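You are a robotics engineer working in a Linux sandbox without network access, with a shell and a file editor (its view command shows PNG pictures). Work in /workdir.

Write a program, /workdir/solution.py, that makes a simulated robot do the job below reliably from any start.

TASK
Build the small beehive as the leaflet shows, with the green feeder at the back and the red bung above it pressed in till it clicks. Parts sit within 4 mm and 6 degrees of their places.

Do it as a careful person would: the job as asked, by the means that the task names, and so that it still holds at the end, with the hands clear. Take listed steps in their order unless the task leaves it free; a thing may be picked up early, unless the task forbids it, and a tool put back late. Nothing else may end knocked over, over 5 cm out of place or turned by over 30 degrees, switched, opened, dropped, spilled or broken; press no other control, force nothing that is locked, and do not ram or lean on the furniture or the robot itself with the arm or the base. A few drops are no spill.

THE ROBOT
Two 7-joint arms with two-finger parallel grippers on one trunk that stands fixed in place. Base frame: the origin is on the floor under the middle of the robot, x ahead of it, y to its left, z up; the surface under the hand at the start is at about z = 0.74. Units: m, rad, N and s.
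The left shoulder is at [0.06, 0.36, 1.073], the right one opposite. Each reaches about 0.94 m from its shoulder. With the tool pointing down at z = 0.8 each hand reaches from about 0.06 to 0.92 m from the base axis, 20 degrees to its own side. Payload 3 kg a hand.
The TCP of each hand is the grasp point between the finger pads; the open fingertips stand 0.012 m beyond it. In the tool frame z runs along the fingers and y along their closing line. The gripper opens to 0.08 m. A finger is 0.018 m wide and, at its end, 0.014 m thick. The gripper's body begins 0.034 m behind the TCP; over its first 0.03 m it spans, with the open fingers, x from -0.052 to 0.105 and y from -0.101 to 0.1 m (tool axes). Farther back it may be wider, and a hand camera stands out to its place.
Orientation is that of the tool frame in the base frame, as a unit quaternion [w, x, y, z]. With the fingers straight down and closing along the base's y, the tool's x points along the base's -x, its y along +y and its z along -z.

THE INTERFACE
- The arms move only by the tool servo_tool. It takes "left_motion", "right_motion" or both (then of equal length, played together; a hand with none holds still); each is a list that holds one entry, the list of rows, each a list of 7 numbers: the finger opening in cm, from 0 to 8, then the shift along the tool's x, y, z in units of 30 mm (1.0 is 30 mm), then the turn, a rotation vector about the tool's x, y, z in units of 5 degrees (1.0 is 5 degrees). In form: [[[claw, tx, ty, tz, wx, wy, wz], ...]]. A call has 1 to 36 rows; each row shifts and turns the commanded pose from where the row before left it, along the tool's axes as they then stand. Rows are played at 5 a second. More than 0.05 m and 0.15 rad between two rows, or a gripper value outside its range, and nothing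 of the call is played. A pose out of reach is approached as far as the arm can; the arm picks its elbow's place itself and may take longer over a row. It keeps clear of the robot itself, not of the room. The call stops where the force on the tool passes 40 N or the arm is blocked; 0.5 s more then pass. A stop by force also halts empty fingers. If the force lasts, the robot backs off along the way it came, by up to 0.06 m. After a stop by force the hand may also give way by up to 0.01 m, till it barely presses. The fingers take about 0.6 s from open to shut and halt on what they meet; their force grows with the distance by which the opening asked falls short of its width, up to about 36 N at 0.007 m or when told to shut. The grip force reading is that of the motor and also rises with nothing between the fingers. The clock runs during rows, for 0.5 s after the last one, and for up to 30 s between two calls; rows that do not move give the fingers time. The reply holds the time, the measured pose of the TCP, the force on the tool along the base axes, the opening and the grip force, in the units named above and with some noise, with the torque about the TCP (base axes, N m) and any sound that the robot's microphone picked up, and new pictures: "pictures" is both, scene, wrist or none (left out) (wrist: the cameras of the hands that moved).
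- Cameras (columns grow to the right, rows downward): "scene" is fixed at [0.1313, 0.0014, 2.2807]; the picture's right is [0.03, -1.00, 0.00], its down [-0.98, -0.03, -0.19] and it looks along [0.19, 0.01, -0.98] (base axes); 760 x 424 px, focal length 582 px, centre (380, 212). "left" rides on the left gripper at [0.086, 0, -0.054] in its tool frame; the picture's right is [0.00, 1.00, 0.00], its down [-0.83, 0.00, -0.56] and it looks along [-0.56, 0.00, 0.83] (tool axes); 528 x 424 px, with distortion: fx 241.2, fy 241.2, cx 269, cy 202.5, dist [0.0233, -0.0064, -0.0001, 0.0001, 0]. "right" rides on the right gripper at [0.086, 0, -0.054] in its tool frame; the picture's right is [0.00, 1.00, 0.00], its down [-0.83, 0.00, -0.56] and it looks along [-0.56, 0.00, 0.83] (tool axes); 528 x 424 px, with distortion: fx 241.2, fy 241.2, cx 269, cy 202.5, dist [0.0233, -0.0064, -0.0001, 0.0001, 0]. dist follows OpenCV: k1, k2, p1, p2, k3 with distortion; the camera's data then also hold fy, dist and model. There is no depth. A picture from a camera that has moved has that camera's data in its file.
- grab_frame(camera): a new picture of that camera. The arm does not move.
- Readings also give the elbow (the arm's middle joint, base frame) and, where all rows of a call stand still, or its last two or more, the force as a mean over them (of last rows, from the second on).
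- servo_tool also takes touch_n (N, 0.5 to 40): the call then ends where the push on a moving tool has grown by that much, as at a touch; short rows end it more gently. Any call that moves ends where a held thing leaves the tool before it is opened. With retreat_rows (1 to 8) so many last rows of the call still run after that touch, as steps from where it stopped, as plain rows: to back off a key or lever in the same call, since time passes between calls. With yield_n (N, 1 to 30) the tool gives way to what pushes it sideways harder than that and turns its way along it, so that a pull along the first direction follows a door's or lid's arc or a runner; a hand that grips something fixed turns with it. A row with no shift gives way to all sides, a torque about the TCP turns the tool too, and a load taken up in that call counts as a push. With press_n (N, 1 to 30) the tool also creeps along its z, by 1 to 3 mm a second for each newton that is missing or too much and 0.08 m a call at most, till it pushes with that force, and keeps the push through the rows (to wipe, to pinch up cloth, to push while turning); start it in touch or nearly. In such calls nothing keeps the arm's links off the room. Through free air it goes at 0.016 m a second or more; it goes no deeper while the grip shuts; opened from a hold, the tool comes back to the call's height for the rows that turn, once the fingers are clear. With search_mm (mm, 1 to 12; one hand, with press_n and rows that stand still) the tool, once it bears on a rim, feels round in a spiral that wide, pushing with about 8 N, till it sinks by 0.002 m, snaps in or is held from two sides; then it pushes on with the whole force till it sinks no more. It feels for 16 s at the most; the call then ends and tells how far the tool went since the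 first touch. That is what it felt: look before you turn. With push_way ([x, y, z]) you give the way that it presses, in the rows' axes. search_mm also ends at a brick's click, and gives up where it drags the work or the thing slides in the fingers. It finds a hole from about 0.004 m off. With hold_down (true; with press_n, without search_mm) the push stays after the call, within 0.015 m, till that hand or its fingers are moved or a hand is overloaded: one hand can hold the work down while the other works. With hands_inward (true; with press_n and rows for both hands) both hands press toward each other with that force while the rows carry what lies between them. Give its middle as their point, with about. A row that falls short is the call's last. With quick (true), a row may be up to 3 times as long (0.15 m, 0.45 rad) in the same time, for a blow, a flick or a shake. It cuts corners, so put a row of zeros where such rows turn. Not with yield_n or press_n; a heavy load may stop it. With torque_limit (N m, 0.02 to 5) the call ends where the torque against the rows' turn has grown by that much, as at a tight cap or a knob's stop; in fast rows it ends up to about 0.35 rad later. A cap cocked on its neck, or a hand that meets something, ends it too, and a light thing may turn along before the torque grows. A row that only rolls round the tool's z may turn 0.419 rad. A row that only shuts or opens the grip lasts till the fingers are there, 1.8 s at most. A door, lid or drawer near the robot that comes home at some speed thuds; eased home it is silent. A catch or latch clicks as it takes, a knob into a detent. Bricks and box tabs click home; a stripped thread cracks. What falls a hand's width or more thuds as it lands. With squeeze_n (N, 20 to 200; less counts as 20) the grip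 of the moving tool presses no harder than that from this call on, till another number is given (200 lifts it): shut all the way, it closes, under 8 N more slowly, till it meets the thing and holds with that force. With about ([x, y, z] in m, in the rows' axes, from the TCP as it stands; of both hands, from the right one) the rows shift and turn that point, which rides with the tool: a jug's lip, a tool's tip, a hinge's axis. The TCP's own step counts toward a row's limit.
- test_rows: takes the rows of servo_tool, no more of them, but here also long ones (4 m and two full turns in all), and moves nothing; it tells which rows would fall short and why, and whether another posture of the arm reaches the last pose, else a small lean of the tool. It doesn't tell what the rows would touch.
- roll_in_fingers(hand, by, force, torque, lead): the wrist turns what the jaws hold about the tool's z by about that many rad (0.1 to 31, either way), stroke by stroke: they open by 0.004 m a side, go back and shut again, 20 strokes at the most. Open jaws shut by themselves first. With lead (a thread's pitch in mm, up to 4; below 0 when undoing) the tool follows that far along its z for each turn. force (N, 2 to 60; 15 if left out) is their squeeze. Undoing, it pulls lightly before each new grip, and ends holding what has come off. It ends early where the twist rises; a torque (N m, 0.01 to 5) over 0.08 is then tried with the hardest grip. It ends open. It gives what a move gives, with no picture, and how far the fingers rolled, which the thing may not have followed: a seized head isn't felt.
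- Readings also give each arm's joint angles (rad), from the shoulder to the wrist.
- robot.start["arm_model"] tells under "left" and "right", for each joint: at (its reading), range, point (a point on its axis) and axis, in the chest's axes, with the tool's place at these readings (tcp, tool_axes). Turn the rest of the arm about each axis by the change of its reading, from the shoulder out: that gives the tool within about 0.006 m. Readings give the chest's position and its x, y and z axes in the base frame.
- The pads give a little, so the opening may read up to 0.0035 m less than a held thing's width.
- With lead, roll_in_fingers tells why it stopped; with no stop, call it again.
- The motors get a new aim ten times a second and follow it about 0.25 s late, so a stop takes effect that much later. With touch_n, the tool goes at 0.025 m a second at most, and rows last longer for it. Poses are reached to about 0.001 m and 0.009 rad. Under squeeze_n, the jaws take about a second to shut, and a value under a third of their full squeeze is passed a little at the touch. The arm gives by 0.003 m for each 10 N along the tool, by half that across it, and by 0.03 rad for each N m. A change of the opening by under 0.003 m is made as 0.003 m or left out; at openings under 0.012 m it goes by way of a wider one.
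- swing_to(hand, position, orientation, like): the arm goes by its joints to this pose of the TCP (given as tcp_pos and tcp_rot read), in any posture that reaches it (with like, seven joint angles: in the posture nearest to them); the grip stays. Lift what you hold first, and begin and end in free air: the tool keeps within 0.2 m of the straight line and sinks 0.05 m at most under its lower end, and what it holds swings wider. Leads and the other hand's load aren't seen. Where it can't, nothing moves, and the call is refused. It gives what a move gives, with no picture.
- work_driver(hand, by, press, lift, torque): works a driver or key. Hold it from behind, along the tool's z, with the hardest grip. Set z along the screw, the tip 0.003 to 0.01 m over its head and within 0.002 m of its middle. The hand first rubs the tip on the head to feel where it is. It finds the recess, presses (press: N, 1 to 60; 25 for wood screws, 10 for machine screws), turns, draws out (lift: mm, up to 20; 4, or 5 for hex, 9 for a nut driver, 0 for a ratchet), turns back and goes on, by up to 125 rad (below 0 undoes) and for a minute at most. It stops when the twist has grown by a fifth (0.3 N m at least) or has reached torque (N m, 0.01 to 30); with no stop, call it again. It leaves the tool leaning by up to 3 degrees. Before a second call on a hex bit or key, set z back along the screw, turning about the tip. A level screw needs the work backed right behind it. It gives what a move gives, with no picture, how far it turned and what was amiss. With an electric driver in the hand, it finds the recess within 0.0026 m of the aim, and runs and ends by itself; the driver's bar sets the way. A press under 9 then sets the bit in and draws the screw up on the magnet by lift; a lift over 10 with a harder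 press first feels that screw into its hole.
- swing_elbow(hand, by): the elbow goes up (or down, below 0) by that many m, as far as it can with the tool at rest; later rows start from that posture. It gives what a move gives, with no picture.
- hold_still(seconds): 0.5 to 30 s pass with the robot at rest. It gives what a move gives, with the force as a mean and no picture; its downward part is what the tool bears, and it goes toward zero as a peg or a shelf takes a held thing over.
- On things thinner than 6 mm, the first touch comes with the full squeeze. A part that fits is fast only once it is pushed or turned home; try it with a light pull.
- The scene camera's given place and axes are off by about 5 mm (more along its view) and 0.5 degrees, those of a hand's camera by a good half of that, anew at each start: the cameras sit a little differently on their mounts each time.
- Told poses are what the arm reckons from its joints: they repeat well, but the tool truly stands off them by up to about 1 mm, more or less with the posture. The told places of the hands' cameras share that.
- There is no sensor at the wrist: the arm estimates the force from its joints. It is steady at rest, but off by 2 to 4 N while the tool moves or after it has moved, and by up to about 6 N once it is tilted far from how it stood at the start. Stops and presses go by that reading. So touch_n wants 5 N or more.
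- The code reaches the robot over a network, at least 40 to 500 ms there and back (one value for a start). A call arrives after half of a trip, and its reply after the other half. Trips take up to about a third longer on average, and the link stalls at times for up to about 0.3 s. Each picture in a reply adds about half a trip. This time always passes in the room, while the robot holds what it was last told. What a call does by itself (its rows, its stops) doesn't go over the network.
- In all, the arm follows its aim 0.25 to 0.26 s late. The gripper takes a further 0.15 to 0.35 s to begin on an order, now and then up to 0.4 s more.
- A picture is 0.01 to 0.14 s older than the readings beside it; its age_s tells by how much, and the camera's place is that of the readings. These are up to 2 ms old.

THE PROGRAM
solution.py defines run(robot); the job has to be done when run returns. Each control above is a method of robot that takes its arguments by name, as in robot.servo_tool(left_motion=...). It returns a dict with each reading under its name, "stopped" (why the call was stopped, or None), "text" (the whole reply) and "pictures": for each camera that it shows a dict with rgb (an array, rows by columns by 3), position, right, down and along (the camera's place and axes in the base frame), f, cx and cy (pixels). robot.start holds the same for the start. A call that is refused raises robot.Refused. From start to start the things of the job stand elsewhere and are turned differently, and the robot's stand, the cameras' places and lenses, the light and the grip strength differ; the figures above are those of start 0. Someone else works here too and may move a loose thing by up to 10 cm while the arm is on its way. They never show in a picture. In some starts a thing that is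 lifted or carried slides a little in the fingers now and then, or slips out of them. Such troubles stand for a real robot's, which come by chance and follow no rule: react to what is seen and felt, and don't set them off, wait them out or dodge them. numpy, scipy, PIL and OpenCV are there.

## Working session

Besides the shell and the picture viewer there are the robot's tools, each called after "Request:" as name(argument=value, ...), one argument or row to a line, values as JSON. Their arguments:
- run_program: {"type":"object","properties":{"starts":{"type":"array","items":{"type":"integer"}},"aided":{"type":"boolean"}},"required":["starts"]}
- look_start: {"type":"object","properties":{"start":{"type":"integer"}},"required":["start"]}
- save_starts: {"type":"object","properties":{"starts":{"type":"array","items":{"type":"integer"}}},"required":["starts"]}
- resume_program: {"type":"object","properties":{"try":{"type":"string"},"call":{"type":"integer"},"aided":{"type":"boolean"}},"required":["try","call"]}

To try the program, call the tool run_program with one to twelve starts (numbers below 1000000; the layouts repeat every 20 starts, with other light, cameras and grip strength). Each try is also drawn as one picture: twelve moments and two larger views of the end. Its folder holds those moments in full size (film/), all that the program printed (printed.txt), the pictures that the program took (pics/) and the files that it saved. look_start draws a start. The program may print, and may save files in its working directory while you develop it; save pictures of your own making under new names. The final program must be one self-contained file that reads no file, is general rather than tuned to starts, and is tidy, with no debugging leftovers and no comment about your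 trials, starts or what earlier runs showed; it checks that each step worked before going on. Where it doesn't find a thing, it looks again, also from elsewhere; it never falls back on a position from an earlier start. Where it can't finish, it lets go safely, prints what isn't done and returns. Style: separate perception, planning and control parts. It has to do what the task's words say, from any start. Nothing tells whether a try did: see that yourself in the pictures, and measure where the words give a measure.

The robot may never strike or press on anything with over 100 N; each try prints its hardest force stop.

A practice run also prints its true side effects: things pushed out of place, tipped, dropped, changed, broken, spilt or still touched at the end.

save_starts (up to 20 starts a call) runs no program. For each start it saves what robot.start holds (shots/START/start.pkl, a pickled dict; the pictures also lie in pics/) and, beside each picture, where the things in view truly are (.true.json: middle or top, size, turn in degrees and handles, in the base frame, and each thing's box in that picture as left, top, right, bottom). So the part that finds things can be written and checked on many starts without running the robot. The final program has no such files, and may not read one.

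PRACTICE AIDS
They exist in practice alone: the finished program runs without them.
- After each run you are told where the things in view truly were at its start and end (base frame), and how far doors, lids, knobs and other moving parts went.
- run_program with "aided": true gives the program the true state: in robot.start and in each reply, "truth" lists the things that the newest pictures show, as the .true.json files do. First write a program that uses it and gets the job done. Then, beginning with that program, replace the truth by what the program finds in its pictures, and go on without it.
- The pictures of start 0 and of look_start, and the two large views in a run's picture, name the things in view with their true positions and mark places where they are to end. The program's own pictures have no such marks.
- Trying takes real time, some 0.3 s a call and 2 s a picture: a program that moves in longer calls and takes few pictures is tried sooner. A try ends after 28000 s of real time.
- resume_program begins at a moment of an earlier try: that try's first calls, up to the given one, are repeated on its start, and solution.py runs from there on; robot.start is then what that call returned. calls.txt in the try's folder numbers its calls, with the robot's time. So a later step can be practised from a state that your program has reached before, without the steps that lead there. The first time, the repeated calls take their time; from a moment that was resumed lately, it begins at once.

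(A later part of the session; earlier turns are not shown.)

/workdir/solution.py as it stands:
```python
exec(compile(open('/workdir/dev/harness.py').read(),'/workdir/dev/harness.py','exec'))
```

Request:
run_program(
  starts=[520,521,522,523,524,525,526,527,528,529],
  aided=true,
)

```text
start 520: the program ran to its end; ended at 1555 s after 606 calls; force stops 0; side effects: none; picture: runs/048_start520/film.png
truly, at the start (base frame, m): hive floor middle [0.643, 0.138, 0.767], turned 83.0 degrees; entrance block middle [0.482, 0.519, 0.748], turned -113.0 degrees; hive body middle [0.636, 0.357, 0.796], turned -86.0 degrees; comb frame middle [0.404, 0.339, 0.793], turned 5.0 degrees; comb frame middle [0.407, 0.305, 0.793], turned 5.0 degrees; comb frame middle [0.413, 0.237, 0.793], turned 5.0 degrees; comb frame middle [0.416, 0.204, 0.793], turned 5.0 degrees; frame feeder middle [0.41, 0.271, 0.793], turned 5.0 degrees; crown board middle [0.329, 0.014, 0.751], turned -178.0 degrees; queen cage middle [0.329, -0.127, 0.767], turned 173.0 degrees; hive roof middle [0.555, -0.09, 0.782], turned -74.0 degrees; feed bung middle [0.335, -0.319, 0.75], turned -135.0 degrees; frame stand middle [0.41, 0.271, 0.789], turned 5.0 degrees; cage block middle [0.42, -0.275, 0.755], turned -90.0 degrees; leaflet middle [0.859, -0.214, 0.873], turned -91.0 degrees
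truly, at the end (base frame, m): hive floor middle [0.644, 0.127, 0.767], turned 77.0 degrees; hive body middle [0.626, 0.131, 0.84], turned -103.0 degrees; hive roof middle [0.626, 0.131, 0.924], turned 77.0 degrees; frame stand middle [0.41, 0.273, 0.789], turned 5.0 degrees
Trouble: the entrance block slipped out of the fingers.
Trouble: the body is not seen in its place.
Trouble: the hive could not be measured.
Trouble: the body slipped out of the fingers.
Trouble: the comb frame slipped out of the fingers.
Trouble: the comb frame slipped out of the fingers.
Trouble: the comb frame slipped out of the fingers.
Trouble: the comb frame slipped out of the fingers.
Trouble: the bung slipped out of the fingers.
Trouble: the roof slipped out of the fingers.
The hive is built.

start 521: the program ran to its end; ended at 3427 s after 846 calls; force stops 0; side effects: none; picture: runs/048_start521/film.png
truly, at the start (base frame, m): hive floor middle [0.703, 0.128, 0.767], turned 90.0 degrees; entrance block middle [0.563, 0.558, 0.748], turned 143.0 degrees; hive body middle [0.717, 0.341, 0.796], turned -81.0 degrees; comb frame middle [0.436, 0.415, 0.793], turned -10.0 degrees; comb frame middle [0.43, 0.382, 0.793], turned -10.0 degrees; comb frame middle [0.419, 0.315, 0.793], turned -10.0 degrees; comb frame middle [0.413, 0.281, 0.793], turned -10.0 degrees; frame feeder middle [0.425, 0.348, 0.793], turned -10.0 degrees; crown board middle [0.418, -0.109, 0.751], turned -10.0 degrees; queen cage middle [0.546, -0.382, 0.767], turned 124.0 degrees; hive roof middle [0.644, -0.09, 0.782], turned 81.0 degrees; feed bung middle [0.387, -0.307, 0.75], turned 168.0 degrees; frame stand middle [0.425, 0.348, 0.789], turned -10.0 degrees; cage block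 middle [0.47, -0.275, 0.755], turned -90.0 degrees
truly, at the end (base frame, m): hive floor middle [0.703, 0.126, 0.767], turned 90.0 degrees; entrance block middle [0.779, 0.126, 0.776], turned 90.0 degrees; hive body middle [0.686, 0.125, 0.84], turned -90.0 degrees; comb frame middle [0.652, 0.126, 0.844], turned -90.0 degrees; comb frame middle [0.654, 0.222, 0.781], turned -180.0 degrees; comb frame middle [0.418, 0.311, 0.793], turned -10.0 degrees; comb frame middle [0.412, 0.278, 0.793], turned -10.0 degrees; frame feeder middle [0.618, 0.126, 0.844], turned -90.0 degrees; crown board middle [0.418, -0.109, 0.751], turned -10.0 degrees; queen cage middle [0.546, -0.382, 0.767], turned 124.0 degrees; hive roof middle [0.644, -0.09, 0.782], turned 81.0 degrees; feed bung middle [0.387, -0.307, 0.75], turned 168.0 degrees; frame stand middle [0.424, 0.344, 0.789], turned -10.0 degrees
Trouble: could not take the body: the fingers closed to 0 mm.
Trouble: the body slipped out of the fingers.
Trouble: the feeder slipped out of the fingers.
Trouble: the comb frame slipped out of the fingers.
Trouble: there is no room to take the comb frame.
Trouble: there is no room to take the comb frame.
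Trouble: there is no room to take the comb frame.
Trouble: there is no room to take the comb frame.
Trouble: there is no room to take the comb frame.
Trouble: there is no room to take the comb frame.
Trouble: there is no room to take the comb frame.
Trouble: there is no room to take the comb frame.
Trouble: there is no room to take the comb frame.
Stopped: gave up on the comb frame. Not done: comb frame, comb frame, comb frame, crown board, bung, queen cage, roof.

start 522: the program ran to its end; ended at 1609 s after 668 calls; force stops 0; side effects: none; picture: runs/048_start522/film.png
truly, at the start (base frame, m): hive floor middle [0.602, 0.15, 0.767], turned -92.0 degrees; entrance block middle [0.661, 0.477, 0.748], turned -97.0 degrees; hive body middle [0.881, 0.271, 0.796], turned -101.0 degrees; comb frame middle [0.496, 0.416, 0.793], turned 0.0 degrees; comb frame middle [0.496, 0.382, 0.793], turned 0.0 degrees; comb frame middle [0.496, 0.314, 0.793], turned 0.0 degrees; comb frame middle [0.496, 0.28, 0.793], turned 0.0 degrees; frame feeder middle [0.496, 0.348, 0.793], turned 0.0 degrees; crown board middle [0.451, -0.054, 0.751], turned -3.0 degrees; queen cage middle [0.686, -0.292, 0.767], turned 160.0 degrees; hive roof middle [0.673, -0.07, 0.782], turned -1.0 degrees; feed bung middle [0.441, -0.196, 0.75], turned 116.0 degrees; frame stand middle [0.496, 0.348, 0.789], turned 0.0 degrees; cage block middle [0.52, -0.225, 0.755], turned -90.0 degrees
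truly, at the end (base frame, m): hive floor middle [0.602, 0.15, 0.767], turned -92.0 degrees; entrance block middle [0.525, 0.154, 0.776], turned 88.0 degrees; hive body middle [0.619, 0.15, 0.84], turned -92.0 degrees; crown board middle [0.618, 0.151, 0.901], turned -92.0 degrees; queen cage middle [0.62, 0.179, 0.904], turned -104.0 degrees; hive roof middle [0.673, -0.07, 0.782], turned -1.0 degrees; feed bung middle [0.685, 0.119, 0.899], turned 39.0 degrees; frame stand middle [0.494, 0.603, 0.789], turned 0.0 degrees
Trouble: the entrance block slipped out of the fingers.
Trouble: the comb frame slipped out of the fingers.
Trouble: the comb frame slipped out of the fingers.
Trouble: could not take the bung: the fingers closed to 0 mm.
Trouble: the queen cage slipped out of the fingers.
Trouble: could not take the queen cage: it is not seen in the fingers as it should be.
Trouble: could not take the queen cage: it is not seen in the fingers as it should be.
Trouble: the queen cage would not go into its seat.
Trouble: there is no room to take the queen cage.
Trouble: there is no room to take the queen cage.
Trouble: there is no room to take the queen cage.
Trouble: there is no room to take the queen cage.
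Trouble: there is no room to take the queen cage.
Trouble: there is no room to take the queen cage.
Stopped: gave up on the queen cage. Not done: queen cage, roof.

start 523: the program ran to its end; ended at 1692 s after 701 calls; force stops 1, the hardest at 40 N; side effects: none; picture: runs/048_start523/film.png
truly, at the start (base frame, m): hive floor middle [0.53, 0.045, 0.767], turned -91.0 degrees; entrance block middle [0.533, 0.448, 0.748], turned -167.0 degrees; hive body middle [0.649, 0.293, 0.796], turned -93.0 degrees; comb frame middle [0.413, 0.354, 0.793], turned -13.0 degrees; comb frame middle [0.405, 0.321, 0.793], turned -13.0 degrees; comb frame middle [0.391, 0.254, 0.793], turned -13.0 degrees; comb frame middle [0.383, 0.221, 0.793], turned -13.0 degrees; frame feeder middle [0.398, 0.287, 0.793], turned -13.0 degrees; crown board middle [0.368, -0.178, 0.751], turned 6.0 degrees; queen cage middle [0.319, -0.351, 0.767], turned 80.0 degrees; hive roof middle [0.598, -0.191, 0.782], turned 166.0 degrees; feed bung middle [0.304, -0.403, 0.75], turned 14.0 degrees; frame stand middle [0.398, 0.287, 0.789], turned -13.0 degrees; cage block middle [0.42, -0.325, 0.755], turned -90.0 degrees; leaflet middle [0.856, -0.287, 0.873], turned -87.0 degrees
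truly, at the end (base frame, m): hive floor middle [0.53, 0.045, 0.767], turned -91.0 degrees; entrance block middle [0.454, 0.046, 0.776], turned 90.0 degrees; hive body middle [0.548, 0.045, 0.84], turned -91.0 degrees; hive roof middle [0.548, 0.045, 0.924], turned 89.0 degrees; cage block middle [0.42, -0.325, 0.755], turned -90.0 degrees; frame stand middle [0.398, 0.289, 0.789], turned -13.0 degrees
Trouble: could not take the entrance block: the fingers closed to 0 mm.
Trouble: the entrance block slipped out of the fingers.
Trouble: the comb frame slipped out of the fingers.
Trouble: the bung slipped out of the fingers.
Trouble: could not take the bung: the hand met something on its way.
Trouble: the queen cage is not where it was.
Trouble: could not take the queen cage: it is not seen in the fingers as it should be.
Trouble: the left arm could not reach its goal.
Trouble: the left arm could not reach its goal.
Trouble: the left arm could not reach its goal.
Trouble: the roof slipped out of the fingers.
The hive is built.

start 524: the program ran to its end; ended at 1154 s after 532 calls; force stops 0; side effects: none; picture: runs/048_start524/film.png
truly, at the start (base frame, m): hive floor middle [0.437, 0.038, 0.767], turned -88.0 degrees; entrance block middle [0.388, 0.414, 0.748], turned 14.0 degrees; hive body middle [0.712, 0.213, 0.796], turned -121.0 degrees; comb frame middle [0.38, 0.324, 0.793], turned -20.0 degrees; comb frame middle [0.368, 0.292, 0.793], turned -20.0 degrees; comb frame middle [0.345, 0.228, 0.793], turned -20.0 degrees; comb frame middle [0.334, 0.196, 0.793], turned -20.0 degrees; frame feeder middle [0.357, 0.26, 0.793], turned -20.0 degrees; crown board middle [0.322, -0.165, 0.751], turned 0.0 degrees; queen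 cage middle [0.293, -0.35, 0.767], turned 104.0 degrees; hive roof middle [0.532, -0.222, 0.782], turned 20.0 degrees; feed bung middle [0.313, -0.401, 0.75], turned 158.0 degrees; leaflet middle [0.804, -0.164, 0.873], turned -91.0 degrees; frame stand middle [0.357, 0.26, 0.789], turned -20.0 degrees; cage block middle [0.37, -0.325, 0.755], turned -90.0 degrees
truly, at the end (base frame, m): hive floor middle [0.437, 0.038, 0.767], turned -88.0 degrees; entrance block middle [0.361, 0.035, 0.776], turned -88.0 degrees; hive body middle [0.455, 0.038, 0.84], turned -88.0 degrees; hive roof middle [0.455, 0.038, 0.924], turned -88.0 degrees; cage block middle [0.37, -0.325, 0.755], turned -90.0 degrees; frame stand middle [0.357, 0.26, 0.789], turned -20.0 degrees
Trouble: the feeder slipped out of the fingers.
Trouble: the crown board slipped out of the fingers.
Trouble: the queen cage slipped out of the fingers.
Trouble: the roof slipped out of the fingers.
The hive is built.

start 525: the program ran to its end; ended at 1182 s after 519 calls; force stops 0; side effects: none; picture: runs/048_start525/film.png
truly, at the start (base frame, m): hive floor middle [0.6, 0.148, 0.767], turned -82.0 degrees; entrance block middle [0.55, 0.617, 0.748], turned 102.0 degrees; hive body middle [0.775, 0.364, 0.796], turned 106.0 degrees; comb frame middle [0.478, 0.423, 0.793], turned -6.0 degrees; comb frame middle [0.475, 0.389, 0.793], turned -6.0 degrees; comb frame middle [0.468, 0.321, 0.793], turned -6.0 degrees; comb frame middle [0.464, 0.287, 0.793], turned -6.0 degrees; frame feeder middle [0.471, 0.355, 0.793], turned -6.0 degrees; crown board middle [0.507, -0.066, 0.751], turned 5.0 degrees; queen cage middle [0.563, -0.306, 0.767], turned 146.0 degrees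; hive roof middle [0.695, -0.099, 0.782], turned 2.0 degrees; feed bung middle [0.397, -0.216, 0.75], turned -94.0 degrees; cage block middle [0.52, -0.225, 0.755], turned -90.0 degrees; frame stand middle [0.471, 0.355, 0.789], turned -6.0 degrees
truly, at the end (base frame, m): hive floor middle [0.6, 0.148, 0.767], turned -82.0 degrees; entrance block middle [0.524, 0.137, 0.776], turned 98.0 degrees; hive body middle [0.617, 0.151, 0.84], turned 99.0 degrees; hive roof middle [0.617, 0.15, 0.924], turned 98.0 degrees; frame stand middle [0.471, 0.355, 0.789], turned -6.0 degrees
Trouble: the feeder slipped out of the fingers.
Trouble: the comb frame slipped out of the fingers.
Trouble: the comb frame slipped out of the fingers.
Trouble: the crown board slipped out of the fingers.
Trouble: the queen cage slipped out of the fingers.
Trouble: the queen cage is not seen in the fingers.
Trouble: the roof slipped out of the fingers.
The hive is built.

start 526: the program ran to its end; ended at 1341 s after 479 calls; force stops 0; side effects: none; picture: runs/048_start526/film.png
truly, at the start (base frame, m): hive floor middle [0.539, 0.034, 0.767], turned -92.0 degrees; entrance block middle [0.659, 0.435, 0.748], turned 154.0 degrees; hive body middle [0.804, 0.201, 0.796], turned 24.0 degrees; comb frame middle [0.511, 0.378, 0.793], turned -2.0 degrees; comb frame middle [0.51, 0.344, 0.793], turned -2.0 degrees; comb frame middle [0.508, 0.276, 0.793], turned -2.0 degrees; comb frame middle [0.507, 0.243, 0.793], turned -2.0 degrees; frame feeder middle [0.509, 0.31, 0.793], turned -2.0 degrees; crown board middle [0.477, -0.185, 0.751], turned -3.0 degrees; queen cage middle [0.376, -0.313, 0.767], turned -65.0 degrees; hive roof middle [0.695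, -0.243, 0.782], turned -176.0 degrees; feed bung middle [0.449, -0.361, 0.75], turned 67.0 degrees; frame stand middle [0.509, 0.31, 0.789], turned -2.0 degrees; cage block middle [0.52, -0.325, 0.755], turned -90.0 degrees; leaflet middle [0.957, -0.231, 0.873], turned -89.0 degrees
truly, at the end (base frame, m): hive floor middle [0.539, 0.034, 0.767], turned -92.0 degrees; entrance block middle [0.463, 0.036, 0.776], turned 88.0 degrees; hive body middle [0.557, 0.033, 0.84], turned -92.0 degrees; frame feeder middle [0.625, 0.029, 0.844], turned -92.0 degrees; crown board middle [0.556, 0.033, 0.901], turned -92.0 degrees; queen cage middle [0.376, -0.313, 0.767], turned -65.0 degrees; hive roof middle [0.695, -0.243, 0.782], turned -176.0 degrees; feed bung middle [0.536, 0.0, 0.909], turned -137.0 degrees; frame stand middle [0.509, 0.309, 0.789], turned -2.0 degrees; cage block middle [0.524, -0.325, 0.755], turned -85.0 degrees
Trouble: the body slipped out of the fingers.
Trouble: the feeder slipped out of the fingers.
Trouble: the comb frame slipped out of the fingers.
Trouble: the bung slipped out of the fingers.
Trouble: the bung slipped out of the fingers.
Trouble: the left arm could not reach its goal.
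Trouble: there is no room to take the bung.
Trouble: there is no room to take the bung.
Trouble: there is no room to take the bung.
Trouble: there is no room to take the bung.
Trouble: there is no room to take the bung.
Trouble: there is no room to take the bung.
Trouble: there is no room to take the bung.
Stopped: gave up on the bung. Not done: bung, queen cage, roof.

start 527: the program ran to its end; ended at 1778 s after 718 calls; force stops 1, the hardest at 40 N; side effects: none; picture: runs/048_start527/film.png
truly, at the start (base frame, m): hive floor middle [0.537, -0.002, 0.767], turned -87.0 degrees; entrance block middle [0.439, 0.398, 0.748], turned -96.0 degrees; hive body middle [0.795, 0.126, 0.796], turned 158.0 degrees; comb frame middle [0.408, 0.269, 0.793], turned -2.0 degrees; comb frame middle [0.407, 0.235, 0.793], turned -2.0 degrees; comb frame middle [0.405, 0.167, 0.793], turned -2.0 degrees; comb frame middle [0.404, 0.133, 0.793], turned -2.0 degrees; frame feeder middle [0.406, 0.201, 0.793], turned -2.0 degrees; crown board middle [0.411, -0.233, 0.751], turned 2.0 degrees; queen cage middle [0.519, -0.445, 0.767], turned -27.0 degrees; hive roof middle [0.611, -0.279, 0.782], turned -4.0 degrees; feed bung middle [0.446, -0.447, 0.75], turned 163.0 degrees; frame stand middle [0.406, 0.201, 0.789], turned -2.0 degrees; cage block middle [0.47, -0.375, 0.755], turned -90.0 degrees; leaflet middle [0.871, -0.348, 0.873], turned -80.0 degrees
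truly, at the end (base frame, m): hive floor middle [0.537, -0.002, 0.767], turned -87.0 degrees; hive body middle [0.555, 0.0, 0.84], turned 93.0 degrees; hive roof middle [0.555, -0.001, 0.924], turned -87.0 degrees; cage block middle [0.47, -0.375, 0.755], turned -90.0 degrees
Trouble: the body slipped out of the fingers.
Trouble: the comb frame slipped out of the fingers.
Trouble: the comb frame slipped out of the fingers.
Trouble: the comb frame slipped out of the fingers.
Trouble: the crown board slipped out of the fingers.
Trouble: the bung slipped out of the fingers.
Trouble: the bung slipped out of the fingers.
Trouble: the queen cage slipped out of the fingers.
Trouble: the queen cage slipped out of the fingers.
The hive is built.

start 528: the program ran to its end; ended at 1167 s after 491 calls; force stops 0; side effects: none; picture: runs/048_start528/film.png
truly, at the start (base frame, m): hive floor middle [0.492, 0.139, 0.767], turned -88.0 degrees; entrance block middle [0.366, 0.516, 0.748], turned -159.0 degrees; hive body middle [0.675, 0.359, 0.796], turned -132.0 degrees; comb frame middle [0.369, 0.408, 0.793], turned -3.0 degrees; comb frame middle [0.367, 0.374, 0.793], turned -3.0 degrees; comb frame middle [0.363, 0.306, 0.793], turned -3.0 degrees; comb frame middle [0.361, 0.272, 0.793], turned -3.0 degrees; frame feeder middle [0.365, 0.34, 0.793], turned -3.0 degrees; crown board middle [0.373, -0.064, 0.751], turned -6.0 degrees; hive roof middle [0.58, -0.136, 0.782], turned 18.0 degrees; feed bung middle [0.358, -0.261, 0.75], turned -176.0 degrees; frame stand middle [0.365, 0.34, 0.789], turned -3.0 degrees; cage block middle [0.42, -0.225, 0.755], turned -90.0 degrees; leaflet middle [0.815, -0.167, 0.873], turned -89.0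 degrees
truly, at the end (base frame, m): hive floor middle [0.492, 0.139, 0.767], turned -88.0 degrees; entrance block middle [0.416, 0.136, 0.776], turned 92.0 degrees; hive body middle [0.511, 0.139, 0.84], turned -88.0 degrees; hive roof middle [0.511, 0.138, 0.924], turned 92.0 degrees; frame stand middle [0.365, 0.34, 0.789], turned -4.0 degrees
Trouble: the feeder slipped out of the fingers.
Trouble: the crown board slipped out of the fingers.
Trouble: the queen cage slipped out of the fingers.
Trouble: the roof slipped out of the fingers.
The hive is built.

start 529: the program ran to its end; ended at 1053 s after 506 calls; force stops 0; side effects: none; picture: runs/048_start529/film.png
truly, at the start (base frame, m): hive floor middle [0.585, 0.166, 0.767], turned -89.0 degrees; entrance block middle [0.552, 0.614, 0.748], turned 15.0 degrees; hive body middle [0.692, 0.422, 0.796], turned 153.0 degrees; comb frame middle [0.43, 0.468, 0.793], turned -3.0 degrees; comb frame middle [0.428, 0.434, 0.793], turned -3.0 degrees; comb frame middle [0.424, 0.367, 0.793], turned -3.0 degrees; comb frame middle [0.422, 0.333, 0.793], turned -3.0 degrees; frame feeder middle [0.426, 0.4, 0.793], turned -3.0 degrees; crown board middle [0.436, -0.052, 0.751], turned 1.0 degrees; queen cage middle [0.392, -0.25, 0.767], turned 136.0 degrees; hive roof middle [0.635, -0.112, 0.782], turned -4.0 degrees; feed bung middle [0.362, -0.327, 0.75], turned -70.0 degrees; frame stand middle [0.426, 0.4, 0.789], turned -3.0 degrees; cage block middle [0.47, -0.225, 0.755], turned -90.0 degrees; leaflet middle [0.86, -0.14, 0.873], turned -92.0 degrees
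truly, at the end (base frame, m): hive floor middle [0.585, 0.165, 0.767], turned -88.0 degrees; entrance block middle [0.509, 0.162, 0.776], turned 92.0 degrees; hive body middle [0.603, 0.166, 0.84], turned -88.0 degrees; hive roof middle [0.605, 0.165, 0.924], turned 92.0 degrees; frame stand middle [0.426, 0.403, 0.789], turned -3.0 degrees
Trouble: the entrance block slipped out of the fingers.
Trouble: the comb frame slipped out of the fingers.
Trouble: the bung slipped out of the fingers.
Trouble: the roof slipped out of the fingers.
The hive is built.
```

```bash
cd /workdir/dev; python grade.py ../runs/048* | grep runs; grep -v "short\|locate.*True\|hive floor" ../runs/048_start522/log.txt | sed -n '/bung/,$p' | cut -c1-200 | head -120
```

```text
../runs/048_start520 0.5 1.0 1.0 0.9 1.0 1.7 1.4 2.4 1.4 1.8 1.0 floor moved [  1. -11.]
../runs/048_start521 0.5 1.1 0.5 0.5 NONE NONE NONE 386.4([-235.   267.5 -150. ] y80 t0) 538.3([-463.   230.3 -149.4] y0 t0) 510.4([-472.   156.6 -115. ] y0 t0) 261.8([-216.    41.5 -142. ] y-9 t0) floor moved [ 0. -2.]
../runs/048_start522 1.4 0.8 1.1 1.9 1.7 1.5 1.3 2.2 2.6 28.3([ 6.4 16.6 22. ] y0 t79) 266.8([ 217.4   61.1 -142. ] y-89 t0) floor moved [0. 0.]
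../runs/048_start523 0.6 0.6 0.7 0.5 0.6 0.9 1.2 1.3 1.1 1.0 0.6 floor moved [0. 0.]
../runs/048_start524 0.6 0.8 2.1 1.9 1.7 1.5 1.3 2.0 1.1 2.0 0.8 floor moved [0. 0.]
../runs/048_start525 0.4 0.7 1.1 0.2 1.6 0.5 0.0 2.0 2.1 1.4 0.5 floor moved [0. 0.]
../runs/048_start526 0.8 0.6 2.1 0.6 0.6 1.7 0.9 0.6 88.1([  4.1 -87.5   9.6] y0 t90) 432.4([ 388.5 -151.2 -115. ] y0 t0) 340.2([ 271.4  148.1 -142. ] y-84 t0) floor moved [0. 0.]
../runs/048_start527 1.1 1.2 0.8 0.6 1.2 1.9 0.8 1.1 1.3 0.5 0.5 floor moved [0. 0.]
../runs/048_start528 0.6 1.6 1.6 2.4 2.2 1.5 1.9 2.4 2.4 2.7([2.1 1.8 0. ] y0 t0) 2.2 floor moved [0. 0.]
../runs/048_start529 0.6 0.6 1.1 1.0 0.8 0.6 0.5 1.2 1.1 1.0 2.6 floor moved [ 0. -1.]
411  903 plan bung ('right', 2.9, array([ 0. ,  0. , 22.1]), 12) 0.5s
423  928 PRINT Trouble: could not take the bung: the fingers closed to 0 mm.
435  955 landed bung 0.92 [-122.3 -320.6 -149.6    2.7   -4.8   -1.5] 1.8s
435  955 landed bung 0.91 [-122.3 -320.7 -149.8    2.2   -4.5    6.5] 1.9s
435  955 fallen bung True [ 475.9 -153.4  749. ] 5 7.7s
435  955 plan bung ('right', 3.0, array([ 0. ,  0. , 22.1]), 12) 0.5s
447  984 held bung 0.6 [-0.6 -0.2 -0.3 -0.1 -0.   0. ] 0.0s
453  998 held bung 0.56 [-0.4 -0.1 -0.1 -0.  -0.1 -0. ] 0.0s
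455 1002   lowered bung [-0.9 -0.5 -4.6 -0.2 -0.  -0.1] 2
456 1002 held bung 0.72 [-0.2 -0.2 -0.  -0.  -0.1  0. ] 0.0s
464 1013 landed bung 0.94 [ 0.4 -0.   6.3 -0.9  3.7 -0.2] 0.1s
482 1044   stop left None [0.6873, 0.1182, 0.921] [-8.7, 3.4, 35.0] ['heard: snap']
487 1054 landed bung 0.87 [-0.  -0.1 -0.5  0.  -0.1 -0. ] 0.1s
487 1054 plan queen cage ('right', 3.9, array([ 0.,  0., 55.]), 0) 0.4s
497 1072 held queen cage 0.76 [ 0.1  0.4 -0.2 -0.4  0.1 -0. ] 0.0s
500 1083   stop right INJECTED drop at row 6 of 18 [0.686, -0.2919, 0.8984] [-0.1, 0.4, -0.6] ['heard: thud']
500 1083 PRINT Trouble: the queen cage slipped out of the fingers.
507 1098 landed queen cage 0.82 [ -99.   475.7 -107.2  -76.1  -34.5    1.8] 3.3s
507 1098 landed queen cage 0.83 [  99.2 -476.  -107.5   75.9   34.4    1.8] 3.3s
507 1098 fallen queen cage True [ 698.7 -319.6  749.4] 83 10.9s
507 1098 plan queen cage None 0.0s
507 1098 room_for queen cage None 0.0s
507 1098 way_out queen cage ('queen cage', 'right', 0, array([-10.7,  25. ,  31. ]), 0, array([ 20.7, -77.3,   0. ]), array([-0., -0.,  0.])) 1.9s
520 1146 landed queen cage 0.86 [-495.3   26.  -109.2   17.4  -79.3   -3.9] 2.4s
520 1146 landed queen cage 0.91 [-495.2   26.  -109.4   17.1  -79.1   -4.1] 2.5s
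520 1146 fallen queen cage True [ 701.9 -328.8  748.6] 81 8.4s
520 1146 plan queen cage ('right', 5.3, array([ 8.2,  2.2, 22. ]), 90) 0.9s
531 1180 held queen cage 0.4 [-0.6 -0.1 -0.4  0.  -0.1  0. ] 0.0s
534 1185 PRINT Trouble: could not take the queen cage: it is not seen in the fingers as it should be.
541 1201 landed queen cage 0.85 [-496.2   25.8 -108.9   17.5  -79.7   -3.8] 2.5s
541 1201 landed queen cage 0.85 [-496.2   25.8 -108.9   17.5  -79.7   -3.8] 2.5s
541 1201 fallen queen cage True [ 702.5 -329.7  748.8] 82 8.8s
541 1201 plan queen cage ('right', 5.6, array([ 6.1,  1.6, 23.7]), 75) 1.5s
551 1236 held queen cage 0.37 [ 0.7 -0.1  0.5  0.  -0.1 -0. ] 0.0s
554 1241 PRINT Trouble: could not take the queen cage: it is not seen in the fingers as it should be.
561 1255 landed queen cage 0.87 [-495.6   25.9 -110.    17.7  -79.7   -3.6] 0.1s
561 1255 landed queen cage 0.87 [-495.6   25.9 -110.    17.7  -79.7   -3.6] 0.1s
561 1255 fallen queen cage True [ 702.4 -329.1  747.7] 82 4.1s
561 1255 plan queen cage ('right', 5.8, array([ 7.9,  2.1, 24.2]), 75) 0.8s
571 1282 held queen cage 0.41 [ 0.1 -0.1  0.2  0.   0.  -0. ] 0.0s
577 1300 held queen cage 0.51 [-0.1 -0.1 -0.2  0.  20.4  0. ] 0.2s
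591 1327 held queen cage 0.71 [ 0.2  0.1 -0.7 -0.   0.2 -0. ] 0.0s
593 1331   lowered queen cage [ -7.6   0.2 -34.9   0.1  -0.   -0.1] 0
596 1334 held queen cage 0.65 [ 0.7  0.1 -0.1 -0.1  0.2 -0. ] 0.0s
598 1338   lowered queen cage [ -7.7   0.1 -34.6  -0.2   0.1   0.1] 0
601 1341 held queen cage 0.7 [ 0.7  0.1  0.4 -0.1 -0.  -0. ] 0.0s
603 1345   lowered queen cage [ -8.   -0.1 -32.6   0.2  -0.    0.2] 0
606 1348 held queen cage 0.64 [-0.3 -0.  -0.3  0.  -0.1 -0. ] 0.0s
608 1352   lowered queen cage [ -7.2   0.5 -35.   -0.2  -0.3   0. ] 0
611 1355 held queen cage 0.69 [ 0.6 -0.1  0.2  0.   0.  -0. ] 0.0s
613 1358   lowered queen cage [ -7.5   0.3 -33.6   0.1   0.1  -0.3] 0
616 1362 held queen cage 0.62 [ 0.6 -0.1  0.   0.   0.2 -0. ] 0.0s
618 1365   lowered queen cage [ -8.1  -0.3 -33.7  -0.2  -0.2   0.3] 0
621 1368 held queen cage 0.56 [ 0.8 -0.   0.2 -0.   0.1 -0. ] 0.0s
623 1372   lowered queen cage [ -7.3   0.5 -32.6   0.2   0.   -0.2] 0
624 1374 PRINT Trouble: the queen cage would not go into its seat.
634 1394 landed queen cage 0.73 [ -1.8  -8.4  45.  -78.   18.    5.7] 6.0s
634 1394 landed queen cage 0.74 [-8.4  2.  44.6 18.  77.4  5.6] 6.6s
634 1394 fallen queen cage True [619.3 179.8 904.2] 79 16.6s
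634 1394 plan queen cage None 0.5s
634 1394 room_for queen cage None 0.0s
634 1394 way_out queen cage None 2.3s
634 1394 PRINT Trouble: there is no room to take the queen cage.
640 1430 landed queen cage 0.58 [-8.5  3.7 44.6 27.2 75.1 -6.1] 5.9s
640 1430 landed queen cage 0.58 [-8.5  3.7 44.6 27.2 75.1 -6.1] 7.0s
640 1430 fallen queen cage True [619.  179.6 903.9] 80 17.3s
640 1430 plan queen cage None 0.5s
640 1430 room_for queen cage None 0.0s
640 1430 way_out queen cage None 2.0s
640 1430 PRINT Trouble: there is no room to take the queen cage.
647 1469 landed queen cage 0.58 [-8.4  2.  44.9 17.8 78.6  5.9] 6.0s
647 1469 landed queen cage 0.58 [-8.4  2.  44.9 17.8 78.6  5.9] 6.8s
647 1469 fallen queen cage True [619.4 179.7 903.6] 80 17.0s
647 1469 plan queen cage None 0.5s
647 1469 room_for queen cage None 0.0s
647 1469 way_out queen cage None 2.2s
647 1469 PRINT Trouble: there is no room to take the queen cage.
653 1505 landed queen cage 0.63 [-8.3  3.1 45.9 27.3 76.  -6.1] 6.1s
653 1505 landed queen cage 0.63 [-8.3  3.1 45.9 27.3 76.  -6.1] 6.6s
653 1505 fallen queen cage True [619.  179.3 904.9] 80 16.9s
653 1505 plan queen cage None 0.6s
653 1505 room_for queen cage None 0.0s
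653 1505 way_out queen cage None 2.3s
653 1505 PRINT Trouble: there is no room to take the queen cage.
659 1543 landed queen cage 0.64 [  5.3  -8.3  46.  -65.2 -48.1  -0.9] 6.3s
659 1543 landed queen cage 0.54 [-8.3  3.7 45.1 27.3 75.4 -6.2] 6.6s
659 1543 fallen queen cage True [619.1 179.6 904.1] 80 17.5s
659 1543 plan queen cage None 0.5s
659 1543 room_for queen cage None 0.0s
659 1543 way_out queen cage None 2.2s
659 1543 PRINT Trouble: there is no room to take the queen cage.
666 1582 landed queen cage 0.63 [-8.4  2.2 45.2 18.3 78.8  5.4] 6.3s
666 1582 landed queen cage 0.63 [-8.4  2.2 45.2 18.3 78.8  5.4] 6.6s
666 1582 fallen queen cage True [619.3 179.6 903.7] 81 17.4s
666 1582 plan queen cage None 0.5s
666 1582 room_for queen cage None 0.0s
666 1582 way_out queen cage None 2.1s
666 1582 PRINT Trouble: there is no room to take the queen cage.
666 1582 PRINT Stopped: gave up on the queen cage. Not done: queen cage, roof.
668 1609 END real 1665
```

```bash
cd /workdir; ls; ls dev dev/src; wc -l dev/src/*.py; cat dev/build.sh; cat dev/faults.py; ls runs | tail -40
```

```text
__pycache__
dev
pics
runs
shots
solution.py
start0
v
dev:
X.pkl
__pycache__
b_make.py
b_run.py
bench.pkl
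build.sh
col.pkl
col2.pkl
colstat.py
ctl0.py
dims.py
dump.py
dump_old.py
exp0.py
fallen.py
faults.py
geo.py
grade.py
harness.py
layouts.py
lib0.py
load.py
load_old.py
margins.py
mkstate.py
models.py
mont.py
new.pkl
new2.pkl
old.pkl
ov.py
plan
plan2
refit.py
resid.py
resume_bung.py
resume_other.py
resume_part.py
seq.py
sheet.py
slide.pkl
slide2.pkl
slips.py
slips2.py
sol_harness.py
src
src_015
src_018
src_020
src_034
src_039
src_044
t_all.py
t_bung.py
t_bungsup.py
t_cage.py
t_col.py
t_colour.py
t_colour2.py
t_dbg.py
t_dbg2.py
t_ent.py
t_gaps.py
t_held.py
t_hist.py
t_hole.py
t_inhand.py
t_joints.py
t_leaf.py
t_moved.py
t_nom.py
t_out.py
t_own.py
t_pad.py
t_plan.py
t_press.py
t_random.py
t_refind.py
t_room.py
t_shoved.py
t_slide.py
t_slide2.py
t_slide3.py
t_slide4.py
t_slide4b.py
t_slide4o.py
t_slide5.py
t_slipstat.py
t_survey.py
t_table.py
t_tilt.py
t_tip.py
t_view.py
t_wind.py
truth.py
variant
zoom.py

dev/src:
a_geometry.py
b_shapes.py
c_perception.py
d_planning.py
e_control.py
f_job.py
   222 dev/src/a_geometry.py
   121 dev/src/b_shapes.py
   740 dev/src/c_perception.py
   424 dev/src/d_planning.py
   143 dev/src/e_control.py
   471 dev/src/f_job.py
  2121 total
#!/bin/bash
# concatenates the sources into the self-contained solution.py
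cat /workdir/dev/src/*.py | grep -v 'NOTE(' > /workdir/solution.py
python -m py_compile /workdir/solution.py && wc -l /workdir/solution.py && awk 'length>100' /workdir/solution.py | wc -l
# practice only: opens the fingers during a lift or carry, to practise finding and picking up dropped parts
DROPS=[[0,3,8,10],[1,4,9,8],[2,7,10,9],[5,6,0,9],[3,8,9,7],[2,4,1,8],[6,5,8,9]]   # indices into Builder.parts
def fault(proxy,k):
    b=B[0]
    if not DROPS or not b: return None
    if not FAULT:
        seed=int(abs(sum(proxy.start['left_tcp_pos'])+3*sum(proxy.start['right_tcp_pos']))*1e4)+SEED
        FAULT['rng']=R=np.random.default_rng(seed); FAULT['todo']={b.parts[i]:R.uniform(50,200) if R.random()<.65 else R.uniform(200,340) for i in DROPS[R.integers(len(DROPS))]}
        NOTE('FAULTS',[(p.name,round(d)) for p,d in FAULT['todo'].items()])
    side='left' if 'left_motion' in k else 'right'; arm=b.arms[side]; rows=k[side+'_motion'][0]
    if arm.held not in FAULT['todo']: return None
    way=np.cumsum(norm(np.array(rows)[:,1:4],axis=1)*30); left=FAULT['todo'][arm.held]
    if way[-1]<left or 'touch_n' in k:
        FAULT['todo'][arm.held]-=way[-1]; return None
    del FAULT['todo'][arm.held]; at=max(0,int(np.searchsorted(way,left))-1)
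    new=[list(r) for r in rows[:at+2]]+[[0.]*7 for _ in range(2)]
    for r in new[at:]: r[0]=(arm.grip.width+8)/10
    new+=[[0.]*7 for _ in range(5)]
    r=dict(proxy.r.servo_tool(**{side+'_motion':[new[:36]]},pictures='none')); r['stopped']='INJECTED drop at row %d of %d'%(at,len(rows))
    return r
SEED=7
040_start315
040_start318
040_start319
041_start307
041_start312
042_start307
042_start312
043_start307
044_start307
045_start312
046_start500
046_start501
046_start502
046_start503
046_start504
046_start505
046_start506
046_start507
046_start508
046_start509
047_start510
047_start511
047_start512
047_start513
047_start514
047_start515
047_start516
047_start517
047_start518
047_start519
048_start520
048_start521
048_start522
048_start523
048_start524
048_start525
048_start526
048_start527
048_start528
048_start529
```

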